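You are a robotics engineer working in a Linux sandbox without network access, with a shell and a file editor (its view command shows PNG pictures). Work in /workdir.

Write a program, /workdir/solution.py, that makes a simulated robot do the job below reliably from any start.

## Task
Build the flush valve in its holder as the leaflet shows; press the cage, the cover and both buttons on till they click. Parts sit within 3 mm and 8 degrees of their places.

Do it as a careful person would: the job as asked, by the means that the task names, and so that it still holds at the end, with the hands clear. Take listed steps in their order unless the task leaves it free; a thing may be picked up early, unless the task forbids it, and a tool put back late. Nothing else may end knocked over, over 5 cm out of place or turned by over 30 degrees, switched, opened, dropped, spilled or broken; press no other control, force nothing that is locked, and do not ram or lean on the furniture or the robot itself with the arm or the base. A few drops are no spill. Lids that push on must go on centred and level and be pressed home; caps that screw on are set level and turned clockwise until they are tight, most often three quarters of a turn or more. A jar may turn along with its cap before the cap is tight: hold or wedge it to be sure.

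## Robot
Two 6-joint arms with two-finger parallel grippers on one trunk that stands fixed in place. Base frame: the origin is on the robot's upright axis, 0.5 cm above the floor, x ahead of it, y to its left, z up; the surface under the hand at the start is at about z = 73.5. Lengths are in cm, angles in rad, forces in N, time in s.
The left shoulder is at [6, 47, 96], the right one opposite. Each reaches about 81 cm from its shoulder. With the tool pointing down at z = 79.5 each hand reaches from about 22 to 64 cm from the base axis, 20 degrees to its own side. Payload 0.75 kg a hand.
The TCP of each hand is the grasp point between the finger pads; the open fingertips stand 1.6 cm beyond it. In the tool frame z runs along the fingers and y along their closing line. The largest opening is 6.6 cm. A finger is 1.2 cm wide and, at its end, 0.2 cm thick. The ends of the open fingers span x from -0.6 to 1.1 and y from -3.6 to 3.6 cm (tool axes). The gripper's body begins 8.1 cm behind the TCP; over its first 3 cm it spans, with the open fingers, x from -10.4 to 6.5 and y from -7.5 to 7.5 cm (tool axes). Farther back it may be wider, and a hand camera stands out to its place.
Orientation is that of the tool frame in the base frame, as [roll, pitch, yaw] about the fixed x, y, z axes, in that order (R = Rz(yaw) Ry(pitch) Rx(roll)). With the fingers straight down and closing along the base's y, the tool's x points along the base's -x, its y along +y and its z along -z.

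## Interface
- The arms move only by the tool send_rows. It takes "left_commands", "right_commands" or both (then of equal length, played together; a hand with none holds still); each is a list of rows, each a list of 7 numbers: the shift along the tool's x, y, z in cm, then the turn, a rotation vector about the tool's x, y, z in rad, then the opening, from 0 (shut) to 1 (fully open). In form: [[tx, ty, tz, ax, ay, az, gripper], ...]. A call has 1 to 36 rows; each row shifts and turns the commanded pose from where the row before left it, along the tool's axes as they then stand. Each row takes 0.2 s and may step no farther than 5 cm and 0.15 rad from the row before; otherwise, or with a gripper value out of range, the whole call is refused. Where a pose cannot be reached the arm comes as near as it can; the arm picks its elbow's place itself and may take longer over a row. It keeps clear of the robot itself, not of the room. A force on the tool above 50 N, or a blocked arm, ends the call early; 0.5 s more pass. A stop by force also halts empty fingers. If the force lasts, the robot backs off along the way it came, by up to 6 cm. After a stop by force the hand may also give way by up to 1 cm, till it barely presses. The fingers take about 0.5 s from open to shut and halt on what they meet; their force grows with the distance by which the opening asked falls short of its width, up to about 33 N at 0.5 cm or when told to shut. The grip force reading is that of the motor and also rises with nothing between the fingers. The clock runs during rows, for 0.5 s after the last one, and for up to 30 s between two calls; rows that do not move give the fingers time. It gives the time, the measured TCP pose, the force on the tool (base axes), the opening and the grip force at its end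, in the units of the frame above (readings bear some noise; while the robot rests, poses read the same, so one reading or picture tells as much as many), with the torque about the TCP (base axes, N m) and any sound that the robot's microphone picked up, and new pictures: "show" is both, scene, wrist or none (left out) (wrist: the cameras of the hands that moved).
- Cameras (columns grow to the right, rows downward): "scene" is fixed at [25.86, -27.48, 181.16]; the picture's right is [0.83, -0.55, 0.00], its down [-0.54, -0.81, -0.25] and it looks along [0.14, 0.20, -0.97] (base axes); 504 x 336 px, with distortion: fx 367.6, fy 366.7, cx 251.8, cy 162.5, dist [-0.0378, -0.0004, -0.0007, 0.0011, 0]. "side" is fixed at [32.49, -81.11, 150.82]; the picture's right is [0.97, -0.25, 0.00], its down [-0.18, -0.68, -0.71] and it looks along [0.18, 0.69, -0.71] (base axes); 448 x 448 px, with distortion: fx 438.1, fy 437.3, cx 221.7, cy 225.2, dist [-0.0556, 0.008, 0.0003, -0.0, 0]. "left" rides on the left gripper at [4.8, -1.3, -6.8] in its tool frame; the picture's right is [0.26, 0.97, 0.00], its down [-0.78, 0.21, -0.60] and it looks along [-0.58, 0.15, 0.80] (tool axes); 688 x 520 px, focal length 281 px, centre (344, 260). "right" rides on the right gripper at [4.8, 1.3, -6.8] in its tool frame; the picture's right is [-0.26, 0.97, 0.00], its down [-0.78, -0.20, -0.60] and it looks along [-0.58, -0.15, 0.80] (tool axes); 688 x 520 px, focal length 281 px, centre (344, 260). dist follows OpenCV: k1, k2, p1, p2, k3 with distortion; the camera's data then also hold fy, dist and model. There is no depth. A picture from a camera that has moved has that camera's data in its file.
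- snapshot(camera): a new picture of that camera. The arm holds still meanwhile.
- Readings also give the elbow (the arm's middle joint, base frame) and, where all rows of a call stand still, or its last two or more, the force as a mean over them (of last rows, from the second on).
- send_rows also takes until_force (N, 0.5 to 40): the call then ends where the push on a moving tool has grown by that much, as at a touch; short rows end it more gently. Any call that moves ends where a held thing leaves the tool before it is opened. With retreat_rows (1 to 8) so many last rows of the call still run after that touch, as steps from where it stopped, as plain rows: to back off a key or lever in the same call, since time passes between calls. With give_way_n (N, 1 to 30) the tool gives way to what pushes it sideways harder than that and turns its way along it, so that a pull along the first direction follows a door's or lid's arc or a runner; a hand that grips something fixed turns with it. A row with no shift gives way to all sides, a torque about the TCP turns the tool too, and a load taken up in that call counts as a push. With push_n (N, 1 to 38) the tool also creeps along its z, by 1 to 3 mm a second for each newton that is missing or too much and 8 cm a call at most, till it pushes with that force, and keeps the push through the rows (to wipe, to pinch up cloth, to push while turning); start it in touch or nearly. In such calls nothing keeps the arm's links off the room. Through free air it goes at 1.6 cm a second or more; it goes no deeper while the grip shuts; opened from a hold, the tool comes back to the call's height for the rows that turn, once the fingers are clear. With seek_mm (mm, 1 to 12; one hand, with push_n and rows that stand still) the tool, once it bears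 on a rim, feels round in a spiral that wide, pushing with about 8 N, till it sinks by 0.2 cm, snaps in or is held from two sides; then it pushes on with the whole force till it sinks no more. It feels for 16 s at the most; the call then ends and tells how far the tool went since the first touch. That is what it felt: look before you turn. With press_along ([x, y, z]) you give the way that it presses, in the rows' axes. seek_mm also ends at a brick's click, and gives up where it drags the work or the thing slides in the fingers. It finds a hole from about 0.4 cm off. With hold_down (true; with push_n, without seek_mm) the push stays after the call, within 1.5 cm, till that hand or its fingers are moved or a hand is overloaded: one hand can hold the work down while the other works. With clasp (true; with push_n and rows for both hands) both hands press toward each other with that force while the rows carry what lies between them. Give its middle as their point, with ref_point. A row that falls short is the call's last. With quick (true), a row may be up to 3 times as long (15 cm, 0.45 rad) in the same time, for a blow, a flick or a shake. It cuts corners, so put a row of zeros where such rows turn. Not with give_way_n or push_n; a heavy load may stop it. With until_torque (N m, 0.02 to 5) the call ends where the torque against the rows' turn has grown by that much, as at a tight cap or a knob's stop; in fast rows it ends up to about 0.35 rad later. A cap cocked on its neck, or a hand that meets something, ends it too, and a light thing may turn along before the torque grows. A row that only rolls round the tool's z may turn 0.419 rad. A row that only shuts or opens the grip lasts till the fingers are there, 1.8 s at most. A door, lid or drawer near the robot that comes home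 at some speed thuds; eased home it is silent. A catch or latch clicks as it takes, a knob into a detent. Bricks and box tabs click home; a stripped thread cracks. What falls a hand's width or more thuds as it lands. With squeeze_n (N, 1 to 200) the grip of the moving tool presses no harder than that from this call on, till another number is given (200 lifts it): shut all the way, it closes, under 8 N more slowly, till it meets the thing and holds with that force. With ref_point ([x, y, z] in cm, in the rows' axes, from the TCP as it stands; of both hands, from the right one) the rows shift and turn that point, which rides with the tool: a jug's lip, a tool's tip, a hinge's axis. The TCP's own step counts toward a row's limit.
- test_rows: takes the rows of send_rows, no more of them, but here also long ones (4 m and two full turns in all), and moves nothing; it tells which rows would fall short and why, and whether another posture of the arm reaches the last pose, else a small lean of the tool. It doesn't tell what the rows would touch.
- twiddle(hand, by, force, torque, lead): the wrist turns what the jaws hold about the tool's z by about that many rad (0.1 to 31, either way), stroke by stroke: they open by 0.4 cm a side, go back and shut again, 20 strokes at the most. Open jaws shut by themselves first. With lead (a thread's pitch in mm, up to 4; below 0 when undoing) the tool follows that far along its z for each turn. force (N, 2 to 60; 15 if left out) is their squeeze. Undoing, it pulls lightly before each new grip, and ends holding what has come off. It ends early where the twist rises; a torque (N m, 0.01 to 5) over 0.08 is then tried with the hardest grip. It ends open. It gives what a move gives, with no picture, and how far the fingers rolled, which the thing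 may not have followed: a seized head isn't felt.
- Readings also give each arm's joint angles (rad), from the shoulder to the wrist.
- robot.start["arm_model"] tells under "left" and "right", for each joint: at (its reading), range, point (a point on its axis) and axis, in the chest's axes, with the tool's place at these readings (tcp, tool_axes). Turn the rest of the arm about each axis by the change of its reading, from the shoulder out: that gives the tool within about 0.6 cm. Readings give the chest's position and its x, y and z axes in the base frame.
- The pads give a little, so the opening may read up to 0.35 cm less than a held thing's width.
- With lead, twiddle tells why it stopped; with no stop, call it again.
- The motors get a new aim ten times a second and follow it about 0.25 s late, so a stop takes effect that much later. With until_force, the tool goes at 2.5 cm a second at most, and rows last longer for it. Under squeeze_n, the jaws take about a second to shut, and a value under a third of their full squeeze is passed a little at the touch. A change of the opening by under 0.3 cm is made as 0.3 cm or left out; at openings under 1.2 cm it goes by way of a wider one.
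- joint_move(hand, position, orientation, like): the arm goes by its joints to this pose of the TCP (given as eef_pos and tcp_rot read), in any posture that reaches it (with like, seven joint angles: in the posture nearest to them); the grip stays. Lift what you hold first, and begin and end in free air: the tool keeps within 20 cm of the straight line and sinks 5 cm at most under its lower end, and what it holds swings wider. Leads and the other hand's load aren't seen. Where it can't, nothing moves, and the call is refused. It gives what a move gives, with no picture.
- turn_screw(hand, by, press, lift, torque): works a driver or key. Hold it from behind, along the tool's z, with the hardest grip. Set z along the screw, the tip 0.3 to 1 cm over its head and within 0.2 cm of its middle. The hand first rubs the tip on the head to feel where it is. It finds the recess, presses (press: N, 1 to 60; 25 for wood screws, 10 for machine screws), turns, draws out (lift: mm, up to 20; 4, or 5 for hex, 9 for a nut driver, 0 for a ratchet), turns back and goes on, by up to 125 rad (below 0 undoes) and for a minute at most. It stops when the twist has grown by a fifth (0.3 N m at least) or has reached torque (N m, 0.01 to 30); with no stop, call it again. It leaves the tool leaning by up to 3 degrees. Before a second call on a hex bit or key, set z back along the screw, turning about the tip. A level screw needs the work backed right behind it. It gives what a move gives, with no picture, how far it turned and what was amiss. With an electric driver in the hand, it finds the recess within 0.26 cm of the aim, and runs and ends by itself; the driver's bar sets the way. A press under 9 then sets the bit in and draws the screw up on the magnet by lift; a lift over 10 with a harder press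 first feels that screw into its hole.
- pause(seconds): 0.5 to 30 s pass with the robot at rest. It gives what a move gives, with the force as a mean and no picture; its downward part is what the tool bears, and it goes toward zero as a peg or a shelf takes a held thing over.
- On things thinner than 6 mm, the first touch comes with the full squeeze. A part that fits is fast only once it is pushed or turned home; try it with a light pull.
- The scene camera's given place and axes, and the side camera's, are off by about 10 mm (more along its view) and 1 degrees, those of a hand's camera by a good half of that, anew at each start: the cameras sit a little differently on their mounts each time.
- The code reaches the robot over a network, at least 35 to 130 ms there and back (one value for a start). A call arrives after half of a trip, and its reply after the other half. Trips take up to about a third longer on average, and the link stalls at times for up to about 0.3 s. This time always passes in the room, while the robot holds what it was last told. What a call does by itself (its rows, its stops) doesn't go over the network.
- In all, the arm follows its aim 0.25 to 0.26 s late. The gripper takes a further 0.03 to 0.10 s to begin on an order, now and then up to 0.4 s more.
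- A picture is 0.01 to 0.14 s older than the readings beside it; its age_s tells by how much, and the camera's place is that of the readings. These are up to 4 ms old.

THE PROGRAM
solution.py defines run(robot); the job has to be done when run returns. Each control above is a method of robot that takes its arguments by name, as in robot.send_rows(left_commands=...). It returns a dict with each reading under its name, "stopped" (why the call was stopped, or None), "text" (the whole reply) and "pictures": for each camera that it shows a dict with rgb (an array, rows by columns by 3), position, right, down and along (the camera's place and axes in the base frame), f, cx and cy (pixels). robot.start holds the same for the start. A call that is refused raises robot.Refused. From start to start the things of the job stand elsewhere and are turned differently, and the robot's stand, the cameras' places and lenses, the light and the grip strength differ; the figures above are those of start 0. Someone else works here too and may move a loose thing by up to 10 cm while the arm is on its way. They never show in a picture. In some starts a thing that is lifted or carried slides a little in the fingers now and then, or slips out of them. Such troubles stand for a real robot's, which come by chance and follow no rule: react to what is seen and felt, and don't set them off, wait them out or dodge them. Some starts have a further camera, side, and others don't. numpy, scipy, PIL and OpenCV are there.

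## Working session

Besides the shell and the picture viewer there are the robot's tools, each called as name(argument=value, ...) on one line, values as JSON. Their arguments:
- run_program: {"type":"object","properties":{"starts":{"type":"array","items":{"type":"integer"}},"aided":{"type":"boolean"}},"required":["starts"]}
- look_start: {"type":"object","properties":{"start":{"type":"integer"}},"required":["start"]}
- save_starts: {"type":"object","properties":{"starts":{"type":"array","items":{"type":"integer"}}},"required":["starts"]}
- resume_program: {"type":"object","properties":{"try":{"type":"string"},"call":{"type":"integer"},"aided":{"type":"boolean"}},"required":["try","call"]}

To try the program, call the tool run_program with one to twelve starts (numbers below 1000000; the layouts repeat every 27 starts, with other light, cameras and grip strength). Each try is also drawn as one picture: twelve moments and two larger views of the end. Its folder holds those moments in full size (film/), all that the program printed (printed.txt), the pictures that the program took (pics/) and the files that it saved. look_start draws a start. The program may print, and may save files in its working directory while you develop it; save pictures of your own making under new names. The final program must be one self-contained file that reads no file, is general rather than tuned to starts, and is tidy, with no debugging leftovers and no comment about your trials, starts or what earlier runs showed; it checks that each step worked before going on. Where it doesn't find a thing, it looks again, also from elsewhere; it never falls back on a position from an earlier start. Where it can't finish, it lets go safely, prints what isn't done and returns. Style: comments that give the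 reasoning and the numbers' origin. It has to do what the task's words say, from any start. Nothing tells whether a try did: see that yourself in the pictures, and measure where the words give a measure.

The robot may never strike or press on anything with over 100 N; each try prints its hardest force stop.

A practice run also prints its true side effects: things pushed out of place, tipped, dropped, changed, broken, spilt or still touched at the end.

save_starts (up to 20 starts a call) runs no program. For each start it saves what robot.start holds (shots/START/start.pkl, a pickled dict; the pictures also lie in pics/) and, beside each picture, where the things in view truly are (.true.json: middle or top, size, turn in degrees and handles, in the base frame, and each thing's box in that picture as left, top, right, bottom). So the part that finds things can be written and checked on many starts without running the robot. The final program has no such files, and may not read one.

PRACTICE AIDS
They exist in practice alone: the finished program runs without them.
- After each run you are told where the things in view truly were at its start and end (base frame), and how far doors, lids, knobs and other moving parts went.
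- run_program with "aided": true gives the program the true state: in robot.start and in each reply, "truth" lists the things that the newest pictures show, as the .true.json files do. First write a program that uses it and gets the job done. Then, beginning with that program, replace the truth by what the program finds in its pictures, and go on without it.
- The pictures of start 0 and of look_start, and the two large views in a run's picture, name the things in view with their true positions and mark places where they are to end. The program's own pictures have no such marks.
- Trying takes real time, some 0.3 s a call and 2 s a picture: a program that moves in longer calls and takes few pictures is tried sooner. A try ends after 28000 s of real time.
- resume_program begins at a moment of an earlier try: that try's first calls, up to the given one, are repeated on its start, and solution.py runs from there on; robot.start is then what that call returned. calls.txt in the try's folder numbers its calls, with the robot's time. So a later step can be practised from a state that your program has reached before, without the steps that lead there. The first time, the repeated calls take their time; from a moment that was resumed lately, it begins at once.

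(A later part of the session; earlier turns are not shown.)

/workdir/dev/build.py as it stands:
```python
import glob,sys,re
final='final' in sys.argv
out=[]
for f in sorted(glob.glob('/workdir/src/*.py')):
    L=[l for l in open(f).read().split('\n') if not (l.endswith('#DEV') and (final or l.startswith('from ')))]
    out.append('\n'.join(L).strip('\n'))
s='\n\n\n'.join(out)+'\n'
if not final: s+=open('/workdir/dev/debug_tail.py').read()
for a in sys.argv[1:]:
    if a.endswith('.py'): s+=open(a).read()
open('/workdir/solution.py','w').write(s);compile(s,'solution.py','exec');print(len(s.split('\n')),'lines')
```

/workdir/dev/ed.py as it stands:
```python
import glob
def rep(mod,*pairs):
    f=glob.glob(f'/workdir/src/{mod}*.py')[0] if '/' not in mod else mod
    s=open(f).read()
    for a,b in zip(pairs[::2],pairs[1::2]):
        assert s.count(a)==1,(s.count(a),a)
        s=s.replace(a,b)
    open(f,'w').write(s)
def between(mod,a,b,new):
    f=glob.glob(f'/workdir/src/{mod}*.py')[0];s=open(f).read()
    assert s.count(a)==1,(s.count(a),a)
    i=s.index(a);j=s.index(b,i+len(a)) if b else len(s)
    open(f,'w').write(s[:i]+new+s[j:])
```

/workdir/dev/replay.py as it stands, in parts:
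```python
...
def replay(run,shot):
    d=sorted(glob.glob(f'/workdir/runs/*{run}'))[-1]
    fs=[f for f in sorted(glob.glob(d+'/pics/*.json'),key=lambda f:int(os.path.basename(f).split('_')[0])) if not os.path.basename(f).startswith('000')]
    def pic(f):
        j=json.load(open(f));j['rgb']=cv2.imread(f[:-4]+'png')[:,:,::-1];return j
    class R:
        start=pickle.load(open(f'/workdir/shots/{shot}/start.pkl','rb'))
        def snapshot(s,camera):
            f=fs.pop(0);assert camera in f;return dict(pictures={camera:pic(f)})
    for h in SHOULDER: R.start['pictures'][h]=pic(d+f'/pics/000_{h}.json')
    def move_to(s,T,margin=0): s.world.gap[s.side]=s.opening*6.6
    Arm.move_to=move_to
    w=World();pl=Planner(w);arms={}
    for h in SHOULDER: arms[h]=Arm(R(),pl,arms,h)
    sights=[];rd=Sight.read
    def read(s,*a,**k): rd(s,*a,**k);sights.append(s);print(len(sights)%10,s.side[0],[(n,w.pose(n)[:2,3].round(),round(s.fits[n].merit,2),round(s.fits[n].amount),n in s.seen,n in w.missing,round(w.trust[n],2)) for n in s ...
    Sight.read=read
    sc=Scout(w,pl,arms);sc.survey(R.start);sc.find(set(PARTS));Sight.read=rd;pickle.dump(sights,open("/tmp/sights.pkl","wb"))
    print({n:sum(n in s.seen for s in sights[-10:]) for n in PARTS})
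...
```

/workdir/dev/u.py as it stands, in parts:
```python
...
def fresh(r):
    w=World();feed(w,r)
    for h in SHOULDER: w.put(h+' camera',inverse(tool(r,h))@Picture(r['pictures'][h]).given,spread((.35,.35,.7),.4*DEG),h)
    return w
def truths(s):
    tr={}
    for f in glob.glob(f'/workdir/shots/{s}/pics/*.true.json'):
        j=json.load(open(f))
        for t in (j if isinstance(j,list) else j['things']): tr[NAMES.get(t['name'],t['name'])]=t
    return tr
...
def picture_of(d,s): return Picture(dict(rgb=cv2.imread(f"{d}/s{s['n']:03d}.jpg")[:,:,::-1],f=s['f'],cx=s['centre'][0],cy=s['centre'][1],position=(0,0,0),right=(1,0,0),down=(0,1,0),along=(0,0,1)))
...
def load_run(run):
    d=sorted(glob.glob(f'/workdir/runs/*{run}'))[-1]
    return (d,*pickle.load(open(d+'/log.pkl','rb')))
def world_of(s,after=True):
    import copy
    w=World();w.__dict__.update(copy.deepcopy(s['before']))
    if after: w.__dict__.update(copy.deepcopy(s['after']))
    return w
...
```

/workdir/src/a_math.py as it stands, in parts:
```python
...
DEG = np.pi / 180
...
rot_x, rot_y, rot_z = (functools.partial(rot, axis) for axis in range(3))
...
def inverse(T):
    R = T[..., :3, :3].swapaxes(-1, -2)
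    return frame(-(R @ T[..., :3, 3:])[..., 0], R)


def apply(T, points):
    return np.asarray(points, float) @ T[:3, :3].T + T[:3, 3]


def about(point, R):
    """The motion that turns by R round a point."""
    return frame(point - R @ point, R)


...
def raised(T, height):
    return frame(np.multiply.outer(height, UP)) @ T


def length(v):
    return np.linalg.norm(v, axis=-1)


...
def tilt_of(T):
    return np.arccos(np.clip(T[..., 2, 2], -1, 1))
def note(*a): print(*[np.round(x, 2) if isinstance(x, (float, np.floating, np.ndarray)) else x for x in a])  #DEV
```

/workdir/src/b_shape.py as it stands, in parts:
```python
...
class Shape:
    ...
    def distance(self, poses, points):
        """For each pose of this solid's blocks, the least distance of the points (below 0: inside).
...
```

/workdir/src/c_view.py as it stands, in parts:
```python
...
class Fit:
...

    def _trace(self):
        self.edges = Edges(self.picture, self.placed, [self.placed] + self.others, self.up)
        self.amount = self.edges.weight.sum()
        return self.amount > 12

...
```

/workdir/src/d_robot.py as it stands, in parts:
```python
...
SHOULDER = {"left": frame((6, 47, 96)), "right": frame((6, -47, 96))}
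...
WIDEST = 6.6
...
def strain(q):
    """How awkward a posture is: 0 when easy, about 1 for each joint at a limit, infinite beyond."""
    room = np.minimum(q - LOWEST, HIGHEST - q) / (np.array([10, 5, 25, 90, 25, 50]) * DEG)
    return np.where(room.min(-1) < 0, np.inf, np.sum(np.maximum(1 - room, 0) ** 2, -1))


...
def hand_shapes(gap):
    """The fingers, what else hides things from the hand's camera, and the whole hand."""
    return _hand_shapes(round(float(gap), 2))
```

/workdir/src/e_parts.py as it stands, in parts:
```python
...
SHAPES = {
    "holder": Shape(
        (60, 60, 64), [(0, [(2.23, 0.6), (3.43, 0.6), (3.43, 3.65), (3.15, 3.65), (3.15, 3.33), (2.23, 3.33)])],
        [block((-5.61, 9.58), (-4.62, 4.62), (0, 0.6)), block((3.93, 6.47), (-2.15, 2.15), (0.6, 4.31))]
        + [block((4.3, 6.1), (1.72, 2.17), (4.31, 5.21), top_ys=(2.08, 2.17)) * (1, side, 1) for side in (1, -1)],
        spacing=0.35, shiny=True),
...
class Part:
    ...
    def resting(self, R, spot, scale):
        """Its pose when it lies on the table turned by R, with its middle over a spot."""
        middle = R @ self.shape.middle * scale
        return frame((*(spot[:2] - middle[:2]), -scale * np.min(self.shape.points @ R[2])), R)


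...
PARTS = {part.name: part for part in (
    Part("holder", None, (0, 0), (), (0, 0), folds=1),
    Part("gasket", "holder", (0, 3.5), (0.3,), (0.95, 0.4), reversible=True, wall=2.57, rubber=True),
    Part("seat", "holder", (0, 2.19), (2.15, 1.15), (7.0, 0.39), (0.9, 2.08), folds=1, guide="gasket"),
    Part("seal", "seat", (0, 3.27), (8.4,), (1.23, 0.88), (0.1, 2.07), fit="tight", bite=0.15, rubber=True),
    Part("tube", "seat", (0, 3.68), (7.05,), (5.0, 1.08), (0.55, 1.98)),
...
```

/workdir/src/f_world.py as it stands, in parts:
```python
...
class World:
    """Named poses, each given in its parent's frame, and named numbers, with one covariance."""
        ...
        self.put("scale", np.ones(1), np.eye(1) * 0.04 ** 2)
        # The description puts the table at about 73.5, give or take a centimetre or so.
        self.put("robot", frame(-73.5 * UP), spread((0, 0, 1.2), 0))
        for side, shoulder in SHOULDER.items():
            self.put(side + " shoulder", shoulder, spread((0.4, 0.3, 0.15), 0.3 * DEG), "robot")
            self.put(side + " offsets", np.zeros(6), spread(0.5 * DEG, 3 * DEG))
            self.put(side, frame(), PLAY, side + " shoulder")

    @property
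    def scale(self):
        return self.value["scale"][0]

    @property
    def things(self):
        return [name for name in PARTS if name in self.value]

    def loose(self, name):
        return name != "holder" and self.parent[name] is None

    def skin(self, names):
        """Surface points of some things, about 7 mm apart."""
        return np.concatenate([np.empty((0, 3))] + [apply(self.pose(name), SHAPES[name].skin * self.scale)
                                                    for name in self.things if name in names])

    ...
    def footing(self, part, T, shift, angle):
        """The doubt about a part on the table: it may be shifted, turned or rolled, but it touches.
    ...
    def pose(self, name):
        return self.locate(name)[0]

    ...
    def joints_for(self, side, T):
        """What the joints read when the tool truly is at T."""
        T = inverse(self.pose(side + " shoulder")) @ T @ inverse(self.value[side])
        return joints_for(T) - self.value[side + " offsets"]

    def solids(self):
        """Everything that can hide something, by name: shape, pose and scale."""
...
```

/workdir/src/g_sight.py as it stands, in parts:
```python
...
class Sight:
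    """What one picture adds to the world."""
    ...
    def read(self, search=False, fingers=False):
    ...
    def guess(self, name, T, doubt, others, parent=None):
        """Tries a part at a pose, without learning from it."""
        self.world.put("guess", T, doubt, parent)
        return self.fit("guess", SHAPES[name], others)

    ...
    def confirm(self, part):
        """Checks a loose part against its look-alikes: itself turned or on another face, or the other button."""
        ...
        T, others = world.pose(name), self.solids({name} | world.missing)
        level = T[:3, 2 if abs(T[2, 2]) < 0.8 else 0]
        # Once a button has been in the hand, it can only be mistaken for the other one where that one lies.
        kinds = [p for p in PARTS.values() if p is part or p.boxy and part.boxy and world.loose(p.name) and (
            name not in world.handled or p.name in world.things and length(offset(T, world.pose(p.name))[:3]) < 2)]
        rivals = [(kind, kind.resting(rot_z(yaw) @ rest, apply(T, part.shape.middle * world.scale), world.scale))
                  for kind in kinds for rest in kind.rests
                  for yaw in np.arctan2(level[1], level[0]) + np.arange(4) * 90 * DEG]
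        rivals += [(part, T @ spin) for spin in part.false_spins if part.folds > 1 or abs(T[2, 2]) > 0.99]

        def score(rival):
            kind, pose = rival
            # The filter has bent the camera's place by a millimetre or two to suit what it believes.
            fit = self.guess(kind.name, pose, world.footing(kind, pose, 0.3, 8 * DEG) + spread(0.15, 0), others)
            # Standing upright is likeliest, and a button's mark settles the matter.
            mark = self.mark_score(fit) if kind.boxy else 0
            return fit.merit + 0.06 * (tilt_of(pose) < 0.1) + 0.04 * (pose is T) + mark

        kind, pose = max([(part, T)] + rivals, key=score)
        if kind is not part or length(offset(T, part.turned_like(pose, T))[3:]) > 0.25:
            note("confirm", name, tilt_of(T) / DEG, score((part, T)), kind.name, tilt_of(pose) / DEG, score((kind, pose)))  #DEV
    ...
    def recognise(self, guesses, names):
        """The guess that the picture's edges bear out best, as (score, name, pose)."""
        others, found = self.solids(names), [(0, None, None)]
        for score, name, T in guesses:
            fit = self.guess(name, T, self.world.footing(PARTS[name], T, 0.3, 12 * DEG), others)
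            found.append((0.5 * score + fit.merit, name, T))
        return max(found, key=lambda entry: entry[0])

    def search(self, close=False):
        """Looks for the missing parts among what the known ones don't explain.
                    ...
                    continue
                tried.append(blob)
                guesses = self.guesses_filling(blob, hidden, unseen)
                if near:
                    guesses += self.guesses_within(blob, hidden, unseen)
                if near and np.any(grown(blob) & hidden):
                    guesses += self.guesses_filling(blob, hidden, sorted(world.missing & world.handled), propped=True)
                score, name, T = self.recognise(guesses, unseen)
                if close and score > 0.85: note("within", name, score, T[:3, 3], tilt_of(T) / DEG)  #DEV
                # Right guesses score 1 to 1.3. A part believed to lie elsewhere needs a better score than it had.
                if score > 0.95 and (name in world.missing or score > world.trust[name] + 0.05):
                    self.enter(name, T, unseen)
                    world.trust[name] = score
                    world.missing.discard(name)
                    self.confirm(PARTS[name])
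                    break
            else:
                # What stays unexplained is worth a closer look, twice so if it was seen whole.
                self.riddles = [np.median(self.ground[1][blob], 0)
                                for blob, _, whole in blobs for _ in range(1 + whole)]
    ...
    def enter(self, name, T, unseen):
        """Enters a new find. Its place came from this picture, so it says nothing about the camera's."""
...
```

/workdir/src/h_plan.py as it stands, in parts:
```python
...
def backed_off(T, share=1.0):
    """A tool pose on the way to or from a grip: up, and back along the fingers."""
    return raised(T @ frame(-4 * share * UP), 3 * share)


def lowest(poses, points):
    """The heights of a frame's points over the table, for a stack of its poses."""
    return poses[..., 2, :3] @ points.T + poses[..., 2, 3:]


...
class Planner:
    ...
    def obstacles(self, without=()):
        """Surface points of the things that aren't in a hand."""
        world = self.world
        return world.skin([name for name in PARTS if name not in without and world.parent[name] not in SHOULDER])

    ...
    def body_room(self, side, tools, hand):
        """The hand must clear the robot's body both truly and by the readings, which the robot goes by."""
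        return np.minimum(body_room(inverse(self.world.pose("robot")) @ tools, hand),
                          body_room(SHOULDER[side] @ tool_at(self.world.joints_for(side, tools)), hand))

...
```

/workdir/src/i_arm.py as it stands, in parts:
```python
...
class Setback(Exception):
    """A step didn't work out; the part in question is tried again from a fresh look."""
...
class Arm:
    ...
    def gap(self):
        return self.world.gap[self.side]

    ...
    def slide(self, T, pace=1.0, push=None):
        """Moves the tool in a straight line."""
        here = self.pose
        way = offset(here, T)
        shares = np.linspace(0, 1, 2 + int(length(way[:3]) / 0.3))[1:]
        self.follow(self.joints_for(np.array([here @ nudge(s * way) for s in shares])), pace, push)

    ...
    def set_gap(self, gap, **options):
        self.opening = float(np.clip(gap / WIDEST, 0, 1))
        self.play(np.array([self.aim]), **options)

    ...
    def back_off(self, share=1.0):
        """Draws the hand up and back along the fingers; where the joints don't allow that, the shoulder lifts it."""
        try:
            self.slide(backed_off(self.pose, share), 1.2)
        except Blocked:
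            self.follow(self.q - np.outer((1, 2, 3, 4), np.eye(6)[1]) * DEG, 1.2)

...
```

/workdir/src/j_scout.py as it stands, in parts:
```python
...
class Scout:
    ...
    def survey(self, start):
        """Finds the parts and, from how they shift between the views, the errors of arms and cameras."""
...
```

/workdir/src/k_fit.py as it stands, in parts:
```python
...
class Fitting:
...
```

```bash
cd /workdir && cat > /tmp/e.py <<'E'
from ed import *
rep('c_view',
'''    def _trace(self):
''','''    @property
    def detail(self):
        """A bonus on merit for telling poses apart: a part's plain side fits a picture of its other side, too."""
        return 0.15 * np.log1p(self.amount * self.support)

    def _trace(self):
''')
rep('g_sight',
'''        """The guess that the picture's edges bear out best, as (score, name, pose)."""
        others, found = self.solids(names), [(0, None, None)]
        for score, name, T in guesses:
            fit = self.guess(name, T, self.world.footing(PARTS[name], T, 0.3, 12 * DEG), others)
            found.append((0.5 * score + fit.merit, name, T))
        return max(found, key=lambda entry: entry[0])
''','''        """The guess that the picture's edges bear out best, if any, as (score, name, pose)."""
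        others, found = self.solids(names), [(0, 0, None, None)]
        for score, name, T in guesses:
            fit = self.guess(name, T, self.world.footing(PARTS[name], T, 0.3, 12 * DEG), others)
            score = 0.5 * score + fit.merit
            # Right guesses score 1 to 1.3.
            if score > 0.95:
                found.append((score + fit.detail, score, name, T))
        return max(found, key=lambda entry: entry[0])[1:]
''',
'''                if close and score > 0.85: note("within", name, score, T[:3, 3], tilt_of(T) / DEG)  #DEV
                # Right guesses score 1 to 1.3. A part believed to lie elsewhere needs a better score than it had.
                if score > 0.95 and (name in world.missing or score > world.trust[name] + 0.05):
''','''                if close and name: note("within", name, score, T[:3, 3], tilt_of(T) / DEG)  #DEV
                # A part that is believed to lie elsewhere needs a better score than it had.
                if name and (name in world.missing or score > world.trust[name] + 0.05):
''',
'''        rivals += [(part, T @ spin) for spin in part.false_spins if part.folds > 1 or abs(T[2, 2]) > 0.99]
''','''        rivals += [(part, T @ spin) for spin in part.false_spins if part.folds > 1 or abs(T[2, 2]) > 0.99]
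        propped = world.propped(part, T)
        if propped and not part.reversible:
            rivals.append((part, T @ about(part.shape.skin.mean(0) * world.scale, rot_x(np.pi))))
''',
'''            return fit.merit + 0.06 * (tilt_of(pose) < 0.1) + 0.04 * (pose is T) + mark
''','''            return fit.merit + 0.06 * (tilt_of(pose) < 0.1) + 0.04 * (pose is T) + mark + propped * fit.detail
''')
E
dev/py /tmp/e.py; cat > /tmp/m.py <<'E'
from u import *
import builtins,g_sight
g_sight.note=lambda *a:print(*[np.round(x,2) if isinstance(x,(float,np.ndarray)) else x for x in a])
d,S,C=load_run('039_start400')
for n in (63,64,81,82,91):
    s=S[n];w=world_of(s,False);w.missing.add('seal');w.parent['seal']=None if n<90 else w.parent['seal']
    sg=Sight(w,picture_of(d,s),s['camera'].split()[0]);t=time.time()
    sg.read(search=True);sg.search(True)
    T=w.pose('seal');print(n,w.missing,apply(T,SHAPES['seal'].middle*w.scale),tilt_of(T)/DEG,T[:3,2],round(time.time()-t,1))
    if 'seal' not in w.missing:
        part=PARTS['seal']
        sg.enter('seal',T@about(part.shape.skin.mean(0) * w.scale, rot_x(np.pi)),[]);sg.confirm(part);print('   flipped ->',w.pose('seal')[:3,2],w.missing)
E
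dev/py /tmp/m.py
```

```text
63 {'seal'} [60.28 -1.89 11.5 ] 1.2840094635291923 [-0.    0.02  1.  ] 1.2
within seal 1.0 [59.05 -5.27  1.  ] 30.0
64 set() [58.87 -4.67  1.74] 33.51895242964284 [-0.2   0.52  0.83] 2.3
confirm seal 146.35 1.5 seal 33.65 1.52
   flipped -> [-0.2   0.51  0.84] set()
within seal 1.07 [59.07 -5.32  1.  ] 30.0
81 set() [58.97 -4.92  1.56] 32.9037131696784 [-0.19  0.51  0.84] 1.9
confirm seal 146.59 1.51 seal 33.41 1.54
   flipped -> [-0.19  0.51  0.84] set()
within seal 1.03 [59.26 -5.62  1.  ] 30.0
82 set() [58.99 -4.98  1.5 ] 31.485638078474167 [-0.17  0.49  0.85] 2.2
confirm seal 148.4 1.43 seal 31.6 1.5
   flipped -> [-0.18  0.5   0.85] set()
within seal 0.99 [59.3  -5.73  1.  ] 30.0
91 set() [59.08 -4.89  1.46] 32.22181018636699 [-0.17  0.51  0.85] 2.4
confirm seal 146.53 1.52 seal 33.47 1.57
   flipped -> [-0.18  0.52  0.84] set()
```

```bash
cd /workdir && cat > /tmp/m.py <<'E'
from u import *
import j_scout,g_sight,i_arm,builtins
from j_scout import *
g_sight.note=lambda *a:None
def replay(run,shot):
    d=sorted(glob.glob(f'/workdir/runs/*{run}'))[-1]
    fs=[f for f in sorted(glob.glob(d+'/pics/*.json'),key=lambda f:int(os.path.basename(f).split('_')[0])) if not os.path.basename(f).startswith('000')]
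    def pic(f):
        j=json.load(open(f));j['rgb']=cv2.imread(f[:-4]+'png')[:,:,::-1];return j
    class R:
        start=pickle.load(open(f'/workdir/shots/{shot}/start.pkl','rb'))
        def snapshot(s,camera):
            f=fs.pop(0);assert camera in f;return dict(pictures={camera:pic(f)})
    for h in SHOULDER: R.start['pictures'][h]=pic(d+f'/pics/000_{h}.json')
    def move_to(s,T,margin=0): s.world.gap[s.side]=s.opening*6.6
    Arm.move_to=move_to
    w=World();pl=Planner(w);arms={}
    for h in SHOULDER: arms[h]=Arm(R(),pl,arms,h)
    sc=Scout(w,pl,arms);sc.survey(R.start)
    tr=truths(shot);o=[]
    for n,t in tr.items():
        if n in PARTS and n in w.things:
            T=w.pose(n);e=length(apply(T,SHAPES[n].middle*w.scale)[:2]-t['centre'][:2]);tl=tilt_of(T)/DEG
            if e>1.0 or abs(tl-(90 if n=='cage' else 0))>10: o.append((n,round(e,1),round(tl)))
    print(shot,w.missing,o,flush=True)
for s in sys.argv[1:]: replay(f'036_start{s}',s)
E
(dev/py /tmp/m.py 14 15 16 17 18 19 & dev/py /tmp/m.py 20 21 22 23 24 25; wait)
```

```text
14 {'big button'} []
20 set() []
15 set() [('seal', np.float64(1.0), 0)]
21 set() [('green float', np.float64(1.0), 0)]
16 set() [('cage', np.float64(1.1), 90)]
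22 set() []
17 set() []
23 set() [('tube', np.float64(1.0), 0), ('green float', np.float64(1.0), 0), ('pipe', np.float64(1.1), 0), ('funnel', np.float64(1.1), 0), ('cover', np.float64(1.1), 1), ('big button', np.float64(1.0), 0), ('small button', np.float64(1.2), 1)]
18 set() []
24 set() []
19 set() []
25 set() [('pipe', np.float64(1.0), 0), ('funnel', np.float64(1.1), 0), ('big button', np.float64(1.1), 0)]
```

```bash
cd /workdir && cat > dev/x_lean.py <<'E'


# lets go of some parts on purpose, so that they come to lean on a neighbour
_bring = Fitting.bring
DROPPED = set()
def bring(self, hold):
    arm, part, world = self.arm, self.part, self.world
    seed = int(abs(arm.robot.start['left_eef_pos'][0] * 1e4 + arm.robot.start['pictures']['left']['rgb'][:9, :9].sum()))
    order = list(np.random.default_rng(seed).permutation(list(PARTS)[1:]))
    if part.name in order[:DROPS] and part.name not in DROPPED and not self.move.threaded:
        DROPPED.add(part.name); rng = np.random.default_rng(seed + len(DROPPED)); hand = hand_shapes(WIDEST)[2]
        hosts = [n for n in ("green float", "blue float", "cover", "funnel", "big button", "small button") if world.loose(n) and n != part.name]
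        r = lambda n: np.ptp(SHAPES[n].skin[:, :2], axis=0).min() / 2
        for k in range(3000):
            a = rng.uniform(0, 6.3)
            if hosts and k < 2000:
                h = hosts[rng.integers(len(hosts))]
                spot = world.pose(h)[:3, 3] + rot_z(a)[0] * (r(h) + r(part.name) * rng.uniform(0.2, 0.6)); z = SHAPES[h].height + 0.5
            else:
                h = "holder"; spot = apply(world.pose(h), np.array([rng.choice([-5.9, 9.9]), rng.uniform(-4, 4), 0])); z = 1.2
            T = raised(part.resting(rot_z(rng.uniform(0, 6.3)), spot, world.scale), z)
            tool = (T @ inverse(world.value[part.name]))[None]
            if strain(world.joints_for(arm.side, tool))[0] < 1.0 and min(lowest(tool, hand.corners).min(), hand.distance(tool, arm.planner.obstacles())[0], arm.planner.body_room(arm.side, backed_off(tool), hand)[0]) > 0.8: break
        else: return _bring(self, hold)
        arm.move_to(raised(tool[0], 3)); arm.slide(tool[0]); note('DROP', part.name, 'on', h, T[:3, 3]); print('DROP', part.name, 'on', h)
        arm.set_gap(WIDEST); arm.back_off(1.3); arm.set_gap(0)
        raise Setback('dropped on purpose')
    _bring(self, hold)
Fitting.bring = bring
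DROPS = 3
E
python3 dev/build.py dev/x_lean.py
```

```text
2633 lines
```

run_program(starts=[405,406,407,408,409,410,411,412,413,414], aided=true)

```text
start 405: the program ran to its end; ended at 872 s after 612 calls; force stops 0; side effects: none; picture: runs/040_start405/film.png
truly, at the start (base frame, cm): tank gasket middle [37.9, 27.3, 74.0], turned -77.0 degrees; valve seat middle [33.5, -11.0, 79.5], turned -29.0 degrees; valve seal middle [21.2, 15.6, 74.1], turned -152.0 degrees; lift tube middle [48.9, 18.6, 77.3], turned -138.0 degrees; green float middle [43.7, 4.5, 74.5], turned -172.0 degrees; blue float middle [61.9, 26.2, 74.9], turned -7.0 degrees; overflow pipe middle [66.4, -23.4, 79.7], turned -99.0 degrees; overflow funnel middle [39.2, -47.0, 74.9], turned 74.0 degrees; valve cage middle [49.4, -49.3, 76.1], turned -70.0 degrees; top cover middle [45.5, -27.5, 74.7], turned -150.0 degrees; big button middle [46.3, -39.6, 74.2], turned -172.0 degrees; small button middle [40.7, -20.0, 74.2], turned 1.0 degrees
truly, at the end (base frame, cm): tank gasket middle [49.4, -7.6, 77.5], turned -19.0 degrees; valve seat middle [49.5, -9.7, 81.7], turned -85.0 degrees; valve seal middle [49.3, -7.6, 79.7], turned -35.0 degrees; lift tube middle [49.3, -7.6, 83.2], turned -115.0 degrees; green float middle [49.3, -7.7, 81.7], turned 146.0 degrees; blue float middle [49.3, -7.7, 84.1], turned 43.0 degrees; overflow pipe middle [49.7, -12.9, 84.6], turned -32.0 degrees; overflow funnel middle [49.7, -12.9, 91.0], turned 46.0 degrees; valve cage middle [49.3, -7.7, 83.1], turned -129.0 degrees; top cover middle [49.5, -9.8, 88.3], turned -85.0 degrees; big button middle [49.2, -6.7, 89.4], turned 94.0 degrees; small button middle [49.4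, -9.0, 89.4], turned 96.0 degrees
DROP green float on small button
green float: dropped on purpose
DROP blue float on holder
blue float: dropped on purpose
The valve is built.
612 sim 871.90 real 1436.39 pictures 219

start 406: the program ran to its end; ended at 312 s after 144 calls; force stops 0; side effects: none; picture: runs/040_start406/film.png
truly, at the start (base frame, cm): tank gasket middle [31.3, 3.4, 74.2], turned 46.0 degrees; valve seat middle [43.9, 18.5, 79.5], turned -127.0 degrees; valve seal middle [35.4, 40.4, 74.3], turned -32.0 degrees; lift tube middle [54.9, 20.1, 77.3], turned -83.0 degrees; green float middle [32.7, -7.8, 74.7], turned 17.0 degrees; blue float middle [47.7, 31.8, 75.1], turned -3.0 degrees; overflow pipe middle [44.4, -26.9, 79.7], turned -77.0 degrees; overflow funnel middle [48.5, -19.3, 75.1], turned 148.0 degrees; valve cage middle [56.7, -0.9, 76.3], turned 2.0 degrees; top cover middle [62.3, -13.5, 74.9], turned -71.0 degrees; big button middle [52.6, -40.2, 74.4], turned -23.0 degrees; small button middle [56.3, -28.0, 74.4], turned -168.0 degrees
truly, at the end (base frame, cm): tank gasket middle [47.7, -0.4, 77.5], turned 120.0 degrees; valve seat middle [49.0, 28.2, 79.4], turned -48.0 degrees; valve seal middle [35.4, 40.4, 74.3], turned -32.0 degrees; lift tube middle [54.9, 20.1, 77.3], turned -83.0 degrees; green float middle [32.7, -7.8, 74.7], turned 17.0 degrees; blue float middle [46.5, 34.2, 75.1], turned -12.0 degrees; overflow pipe middle [44.4, -26.9, 79.7], turned -77.0 degrees; overflow funnel middle [48.5, -19.3, 75.1], turned 148.0 degrees; valve cage middle [56.7, -0.9, 76.3], turned 2.0 degrees; top cover middle [62.3, -13.5, 74.9], turned -71.0 degrees; big button middle [52.6, -40.2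, 74.4], turned -23.0 degrees; small button middle [56.3, -28.0, 74.4], turned -168.0 degrees
DROP seat on blue float
seat: dropped on purpose
seat: it is nowhere to be seen
Not fitted: seat, seal, tube, green float, blue float, cage, pipe, cover, funnel, big button, small button
144 sim 311.70 real 429.18 pictures 80

start 407: the program ran to its end; ended at 1046 s after 687 calls; force stops 0; side effects: none; picture: runs/040_start407/film.png
truly, at the start (base frame, cm): tank gasket middle [31.3, -4.9, 74.1], turned 113.0 degrees; valve seat middle [34.1, 13.8, 79.3], turned -169.0 degrees; valve seal middle [57.3, -4.7, 74.2], turned -164.0 degrees; lift tube middle [44.3, 4.8, 77.2], turned 63.0 degrees; green float middle [39.0, -10.7, 74.6], turned 158.0 degrees; blue float middle [55.4, 5.5, 75.0], turned -127.0 degrees; overflow pipe middle [48.7, -30.4, 79.5], turned -84.0 degrees; overflow funnel middle [55.1, -27.7, 75.0], turned 38.0 degrees; valve cage middle [58.0, -39.6, 76.1], turned 155.0 degrees; top cover middle [52.8, -17.7, 74.8], turned 104.0 degrees; big button middle [65.3, -48.2, 74.3], turned 107.0 degrees; small button middle [34.4, -35.0, 74.3], turned 62.0 degrees; valve leaflet middle [79.1, -17.1, 86.6], turned -88.0 degrees
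truly, at the end (base frame, cm): tank gasket middle [49.1, -4.4, 77.4], turned 154.0 degrees; valve seat middle [48.9, -6.4, 81.4], turned -94.0 degrees; valve seal middle [49.0, -4.5, 79.4], turned -54.0 degrees; lift tube middle [49.0, -4.5, 82.9], turned 65.0 degrees; green float middle [49.0, -4.5, 81.4], turned -124.0 degrees; blue float middle [48.9, -4.5, 83.7], turned -115.0 degrees; overflow pipe middle [48.7, -9.4, 84.2], turned 58.0 degrees; overflow funnel middle [48.7, -9.5, 90.3], turned -36.0 degrees; valve cage middle [49.1, -4.5, 82.8], turned -49.0 degrees; top cover middle [48.9, -6.5, 87.6], turned -94.0 degrees; big button middle [49.1, -3.6, 88.8], turned -93.0 degrees; small button middle [49.0, -5.7, 88.8], turned 86.0 degrees
DROP gasket on big button
gasket: dropped on purpose
DROP seat on cover
seat: dropped on purpose
blue float: the left arm can't reach there
cage: the right arm fell short (stopped in row 7 (right hand): the held thing left the tool; the commanded pose is now the measured one)
DROP cover on big button
cover: dropped on purpose
The valve is built.
687 sim 1045.60 real 1536.80 pictures 239

start 408: the program ran to its end; ended at 3290 s after 2468 calls; force stops 0; side effects: none; picture: runs/040_start408/film.png
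truly, at the start (base frame, cm): tank gasket middle [58.5, 19.2, 74.5], turned -105.0 degrees; valve seat middle [35.0, 3.9, 79.7], turned 108.0 degrees; valve seal middle [55.6, -9.9, 74.6], turned -169.0 degrees; lift tube middle [50.6, 32.3, 77.6], turned 90.0 degrees; green float middle [56.8, 45.1, 75.0], turned -175.0 degrees; blue float middle [47.8, 46.5, 75.4], turned 110.0 degrees; overflow pipe middle [45.7, -10.8, 79.9], turned -65.0 degrees; overflow funnel middle [34.5, -22.3, 75.4], turned -174.0 degrees; valve cage middle [62.7, 3.3, 76.5], turned -167.0 degrees; top cover middle [60.7, -34.8, 75.1], turned 111.0 degrees; big button middle [40.6, -7.5, 74.7], turned -137.0 degrees; small button middle [64.3, -5.0, 74.7], turned -6.0 degrees
truly, at the end (base frame, cm): tank gasket middle [55.1, 6.8, 78.1], turned 142.0 degrees; valve seat middle [36.1, 12.0, 79.7], turned -164.0 degrees; valve seal middle [55.6, -9.9, 74.6], turned -169.0 degrees; lift tube middle [50.6, 32.3, 77.6], turned 90.0 degrees; green float middle [56.8, 45.1, 75.0], turned -175.0 degrees; blue float middle [47.8, 46.5, 75.4], turned 110.0 degrees; overflow pipe middle [45.7, -10.8, 79.9], turned -65.0 degrees; overflow funnel middle [34.5, -22.3, 75.4], turned -174.0 degrees; valve cage middle [62.7, 3.3, 76.5], turned -167.0 degrees; top cover middle [60.7, -34.8, 75.1], turned 111.0 degrees; big button middle [40.6, -7.5, 74.7], turned -137.0 degrees; small button middle [64.3, -5.0, 74.7], turned -6.0 degrees
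seat: it doesn't go in
seat: it has turned too far in the fingers
seat: it doesn't go in
seat: it doesn't go in
seat: it doesn't go in
seat: it doesn't go in
seat: it doesn't go in
seat: it doesn't go in
seat: it doesn't go in
seat: it doesn't go in
seat: it doesn't go in
seat: it doesn't go in
seat: it has turned too far in the fingers
seat: it doesn't go in
seat: it doesn't go in
seat: it doesn't go in
Not fitted: seat, seal, tube, green float, blue float, cage, pipe, cover, funnel, big button, small button
2468 sim 3289.90 real 3515.68 pictures 789

start 409: the program ran to its end; ended at 935 s after 650 calls; force stops 0; side effects: none; picture: runs/040_start409/film.png
truly, at the start (base frame, cm): tank gasket middle [27.1, 19.8, 75.4], turned -39.0 degrees; valve seat middle [39.3, 16.4, 80.8], turned 123.0 degrees; valve seal middle [51.6, 43.1, 75.5], turned -26.0 degrees; lift tube middle [63.7, 21.6, 78.6], turned 36.0 degrees; green float middle [56.5, 22.4, 75.9], turned 2.0 degrees; blue float middle [33.6, 1.1, 76.3], turned 25.0 degrees; overflow pipe middle [47.9, -25.2, 81.0], turned -63.0 degrees; overflow funnel middle [54.0, -49.7, 76.3], turned 11.0 degrees; valve cage middle [55.6, -18.0, 77.5], turned -80.0 degrees; top cover middle [35.2, -9.2, 76.1], turned 25.0 degrees; big button middle [45.7, -13.3, 75.6], turned -136.0 degrees; small button middle [35.8, -19.5, 75.6], turned 151.0 degrees
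truly, at the end (base frame, cm): tank gasket middle [47.4, -1.0, 78.8], turned 18.0 degrees; valve seat middle [47.4, -2.9, 82.9], turned -90.0 degrees; valve seal middle [47.4, -0.9, 80.9], turned -180.0 degrees; lift tube middle [47.4, -0.9, 84.4], turned 168.0 degrees; blue float middle [47.4, -0.9, 85.3], turned 121.0 degrees; overflow pipe middle [47.4, -6.1, 85.8], turned 74.0 degrees; overflow funnel middle [47.3, -6.1, 92.0], turned -171.0 degrees; valve cage middle [47.4, -1.0, 84.3], turned 135.0 degrees; top cover middle [47.4, -3.0, 89.3], turned -91.0 degrees; big button middle [47.4, 0.0, 90.5], turned 90.0 degrees; small button middle [47.4, -2.3, 90.5], turned -90.0 degrees
DROP tube on green float
tube: dropped on purpose
DROP cover on funnel
cover: dropped on purpose
DROP funnel on small button
funnel: dropped on purpose
The valve is built.
650 sim 935.20 real 1309.90 pictures 228

start 410: the program ran to its end; ended at 952 s after 644 calls; force stops 0; side effects: none; picture: runs/040_start410/film.png
truly, at the start (base frame, cm): tank gasket middle [56.8, 21.6, 74.7], turned 14.0 degrees; valve seat middle [32.3, 39.0, 80.1], turned 69.0 degrees; valve seal middle [55.7, 52.3, 74.8], turned 98.0 degrees; lift tube middle [50.4, 30.4, 77.9], turned 2.0 degrees; green float middle [57.5, 6.6, 75.2], turned -32.0 degrees; blue float middle [39.9, 24.8, 75.6], turned -47.0 degrees; overflow pipe middle [66.3, -11.6, 80.2], turned -102.0 degrees; overflow funnel middle [49.7, -32.9, 75.6], turned -31.0 degrees; valve cage middle [48.9, -14.2, 76.8], turned 20.0 degrees; top cover middle [25.1, -0.9, 75.4], turned -21.0 degrees; big button middle [45.8, -3.5, 74.9], turned -134.0 degrees; small button middle [63.7, -3.6, 74.9],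 turned 124.0 degrees
truly, at the end (base frame, cm): tank gasket middle [47.3, 9.4, 78.1], turned -60.0 degrees; valve seat middle [47.5, 7.4, 82.2], turned -83.0 degrees; valve seal middle [47.2, 9.3, 80.3], turned 59.0 degrees; lift tube middle [47.2, 9.4, 83.7], turned -83.0 degrees; green float middle [47.3, 9.4, 82.3], turned -38.0 degrees; blue float middle [47.3, 9.3, 84.6], turned -66.0 degrees; overflow pipe middle [47.8, 4.2, 85.1], turned -66.0 degrees; overflow funnel middle [47.8, 4.2, 91.3], turned -70.0 degrees; valve cage middle [47.2, 9.3, 83.6], turned -130.0 degrees; top cover middle [47.5, 7.3, 88.6], turned -84.0 degrees; big button middle [47.1, 10.3, 89.7], turned 96.0 degrees; small button middle [47.4, 8.1, 89.7], turned -84.0 degrees
gasket: it isn't between the fingers
seal: it has turned too far in the fingers
DROP green float on cover
green float: dropped on purpose
DROP cover on big button
cover: dropped on purpose
The valve is built.
644 sim 951.70 real 1478.78 pictures 232

start 411: the program ran to its end; ended at 1086 s after 749 calls; force stops 0; side effects: none; picture: runs/040_start411/film.png
truly, at the start (base frame, cm): tank gasket middle [52.1, 10.6, 74.3], turned -83.0 degrees; valve seat middle [42.9, 29.8, 79.5], turned -5.0 degrees; valve seal middle [59.5, 33.1, 74.4], turned 75.0 degrees; lift tube middle [41.7, 1.2, 77.4], turned 75.0 degrees; green float middle [58.2, -21.6, 74.8], turned -49.0 degrees; blue float middle [66.6, 30.4, 75.2], turned 135.0 degrees; overflow pipe middle [47.4, -34.5, 79.7], turned -87.0 degrees; overflow funnel middle [32.8, -22.4, 75.2], turned 50.0 degrees; valve cage middle [64.0, -33.1, 76.3], turned 144.0 degrees; top cover middle [27.2, -31.5, 75.0], turned 96.0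 degrees; big button middle [45.4, -44.2, 74.5], turned -164.0 degrees; small button middle [38.9, -16.4, 74.5], turned -166.0 degrees
truly, at the end (base frame, cm): tank gasket middle [49.9, -4.2, 77.6], turned -50.0 degrees; valve seat middle [49.8, -6.0, 81.6], turned -95.0 degrees; valve seal middle [49.9, -4.2, 79.6], turned 103.0 degrees; lift tube middle [49.9, -4.1, 83.0], turned -150.0 degrees; green float middle [49.9, -4.1, 81.6], turned 51.0 degrees; blue float middle [50.0, -4.1, 83.9], turned 83.0 degrees; overflow pipe middle [49.5, -9.1, 84.3], turned 30.0 degrees; overflow funnel middle [49.5, -9.0, 90.3], turned -139.0 degrees; valve cage middle [49.9, -4.2, 82.9], turned -50.0 degrees; top cover middle [49.7, -6.1, 87.7], turned -95.0 degrees; big button middle [50.0, -3.3, 88.8], turned 83.0 degrees; small button middle [49.8, -5.4, 88.8], turned -97.0 degrees
DROP seat on blue float
seat: dropped on purpose
seat: the left arm fell short (stopped in row 7 (left hand): the held thing left the tool; the commanded pose is now the measured one)
DROP tube on cover
tube: dropped on purpose
DROP funnel on big button
funnel: dropped on purpose
The valve is built.
749 sim 1085.50 real 1757.15 pictures 253

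start 412: the program ran to its end; ended at 1059 s after 657 calls; force stops 0; side effects: none; picture: runs/040_start412/film.png
truly, at the start (base frame, cm): tank gasket middle [27.8, 3.5, 74.2], turned 164.0 degrees; valve seat middle [47.8, 27.7, 79.6], turned 72.0 degrees; valve seal middle [42.5, -13.9, 74.3], turned -110.0 degrees; lift tube middle [37.2, 41.6, 77.4], turned -145.0 degrees; green float middle [66.9, 28.4, 74.7], turned -149.0 degrees; blue float middle [37.3, 9.9, 75.1], turned -1.0 degrees; overflow pipe middle [49.4, -11.8, 79.8], turned -54.0 degrees; overflow funnel middle [54.5, -41.4, 75.1], turned 122.0 degrees; valve cage middle [57.8, -10.2, 76.3], turned 116.0 degrees; top cover middle [31.4, -28.0, 74.9], turned -37.0 degrees; big button middle [38.8, -1.1, 74.4], turned -130.0 degrees; small button middle [48.5, -17.0, 74.4], turned 5.0 degrees
truly, at the end (base frame, cm): tank gasket middle [48.3, 2.4, 77.6], turned -149.0 degrees; valve seat middle [48.4, 0.4, 81.8], turned -87.0 degrees; valve seal middle [48.2, 2.4, 79.7], turned 3.0 degrees; lift tube middle [48.3, 2.3, 83.3], turned -161.0 degrees; green float middle [48.2, 2.3, 81.8], turned 98.0 degrees; blue float middle [48.3, 2.3, 84.2], turned 44.0 degrees; overflow pipe middle [48.5, -2.8, 84.7], turned 39.0 degrees; overflow funnel middle [48.5, -2.7, 91.0], turned -38.0 degrees; valve cage middle [48.3, 2.4, 83.2], turned 138.0 degrees; top cover middle [48.4, 0.3, 88.3], turned -88.0 degrees; big button middle [48.2, 3.3, 89.4], turned -88.0 degrees; small button middle [48.3, 1.1, 89.4], turned 94.0 degrees
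DROP tube on big button
tube: dropped on purpose
DROP cover on funnel
cover: dropped on purpose
DROP funnel on small button
funnel: dropped on purpose
The valve is built.
657 sim 1058.70 real 1704.92 pictures 228

start 413: the program ran to its end; ended at 2319 s after 1371 calls; force stops 0; side effects: none; picture: runs/040_start413/film.png
truly, at the start (base frame, cm): tank gasket middle [30.6, -2.2, 75.1], turned 46.0 degrees; valve seat middle [42.3, 3.5, 80.2], turned -93.0 degrees; valve seal middle [43.5, 29.1, 75.2], turned 126.0 degrees; lift tube middle [50.1, 26.2, 78.1], turned 167.0 degrees; green float middle [56.9, 20.2, 75.6], turned 12.0 degrees; blue float middle [70.4, 34.0, 76.0], turned 29.0 degrees; overflow pipe middle [46.6, -27.9, 80.4], turned -117.0 degrees; overflow funnel middle [63.8, -5.2, 76.0], turned 139.0 degrees; valve cage middle [58.2, -16.0, 77.1], turned 125.0 degrees; top cover middle [63.5, -38.7, 75.7], turned -73.0 degrees; big button middle [43.4, -15.0, 75.3], turned 46.0 degrees; small button middle [39.2, -8.0, 75.3], turned -40.0 degrees
truly, at the end (base frame, cm): tank gasket middle [49.8, 1.4, 78.3], turned 8.0 degrees; valve seat middle [50.0, -0.5, 82.2], turned -86.0 degrees; valve seal middle [49.8, 1.4, 80.3], turned 126.0 degrees; lift tube middle [49.8, 1.3, 83.6], turned 92.0 degrees; green float middle [49.8, 1.4, 82.2], turned -35.0 degrees; blue float middle [49.8, 1.3, 84.5], turned -39.0 degrees; overflow pipe middle [50.2, -3.5, 84.9], turned -6.0 degrees; overflow funnel middle [50.2, -3.4, 90.8], turned 173.0 degrees; valve cage middle [49.8, 1.4, 83.5], turned -132.0 degrees; top cover middle [50.0, -0.6, 88.2], turned -86.0 degrees; big button middle [49.8, 2.3, 89.3], turned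 95.0 degrees; small button middle [49.9, 0.2, 89.3], turned -86.0 degrees
DROP gasket on green float
gasket: dropped on purpose
gasket: it is on the valve
gasket: the fingers missed it
gasket: the fingers missed it
gasket: the fingers missed it
gasket: the fingers missed it
gasket: the fingers missed it
gasket: the fingers missed it
gasket: the fingers missed it
gasket: the fingers missed it
gasket: the fingers missed it
gasket: the fingers missed it
gasket: the fingers missed it
gasket: the fingers missed it
gasket: the fingers missed it
seat: it doesn't show clearly in the hand
seat: the left arm fell short (stopped in row 1 (left hand): the held thing left the tool; the commanded pose is now the measured one)
DROP blue float on small button
blue float: dropped on purpose
DROP cover on small button
cover: dropped on purpose
The valve is built.
1371 sim 2319.20 real 2546.41 pictures 514

start 414: the program ran to its end; ended at 1144 s after 750 calls; force stops 0; side effects: none; picture: runs/040_start414/film.png
truly, at the start (base frame, cm): tank gasket middle [33.7, 2.5, 73.5], turned -141.0 degrees; valve seat middle [39.9, 18.3, 78.7], turned 88.0 degrees; valve seal middle [61.4, 11.1, 73.6], turned -33.0 degrees; lift tube middle [54.1, 32.6, 76.6], turned -2.0 degrees; green float middle [64.7, 41.3, 74.0], turned -57.0 degrees; blue float middle [63.2, 25.0, 74.4], turned 10.0 degrees; overflow pipe middle [51.6, -22.9, 78.9], turned -92.0 degrees; overflow funnel middle [27.2, -12.1, 74.4], turned 110.0 degrees; valve cage middle [53.0, -14.2, 75.5], turned 36.0 degrees; top cover middle [45.0, -14.3, 74.1], turned -83.0 degrees; big button middle [43.6, 7.6, 73.7], turned -15.0 degrees; small button middle [62.5, -11.1, 73.7], turned -115.0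 degrees
truly, at the end (base frame, cm): tank gasket middle [52.9, 3.5, 76.8], turned 135.0 degrees; valve seat middle [52.9, 1.5, 80.9], turned -88.0 degrees; valve seal middle [52.8, 3.5, 78.9], turned -156.0 degrees; lift tube middle [52.9, 3.4, 82.4], turned -166.0 degrees; green float middle [53.0, 3.4, 80.9], turned -162.0 degrees; blue float middle [53.0, 3.4, 83.2], turned -46.0 degrees; overflow pipe middle [53.0, -1.6, 83.7], turned 136.0 degrees; overflow funnel middle [53.1, -1.6, 89.8], turned 40.0 degrees; valve cage middle [52.9, 3.5, 82.2], turned -133.0 degrees; top cover middle [52.9, 1.4, 87.2], turned -89.0 degrees; big button middle [52.9, 4.4, 88.3], turned -89.0 degrees; small button middle [52.9, 2.2, 88.3], turned 92.0 degrees
DROP seal on big button
seal: dropped on purpose
seal: it isn't between the fingers
DROP green float on big button
green float: dropped on purpose
DROP pipe on big button
pipe: dropped on purpose
The valve is built.
750 sim 1144.30 real 1638.00 pictures 254
```

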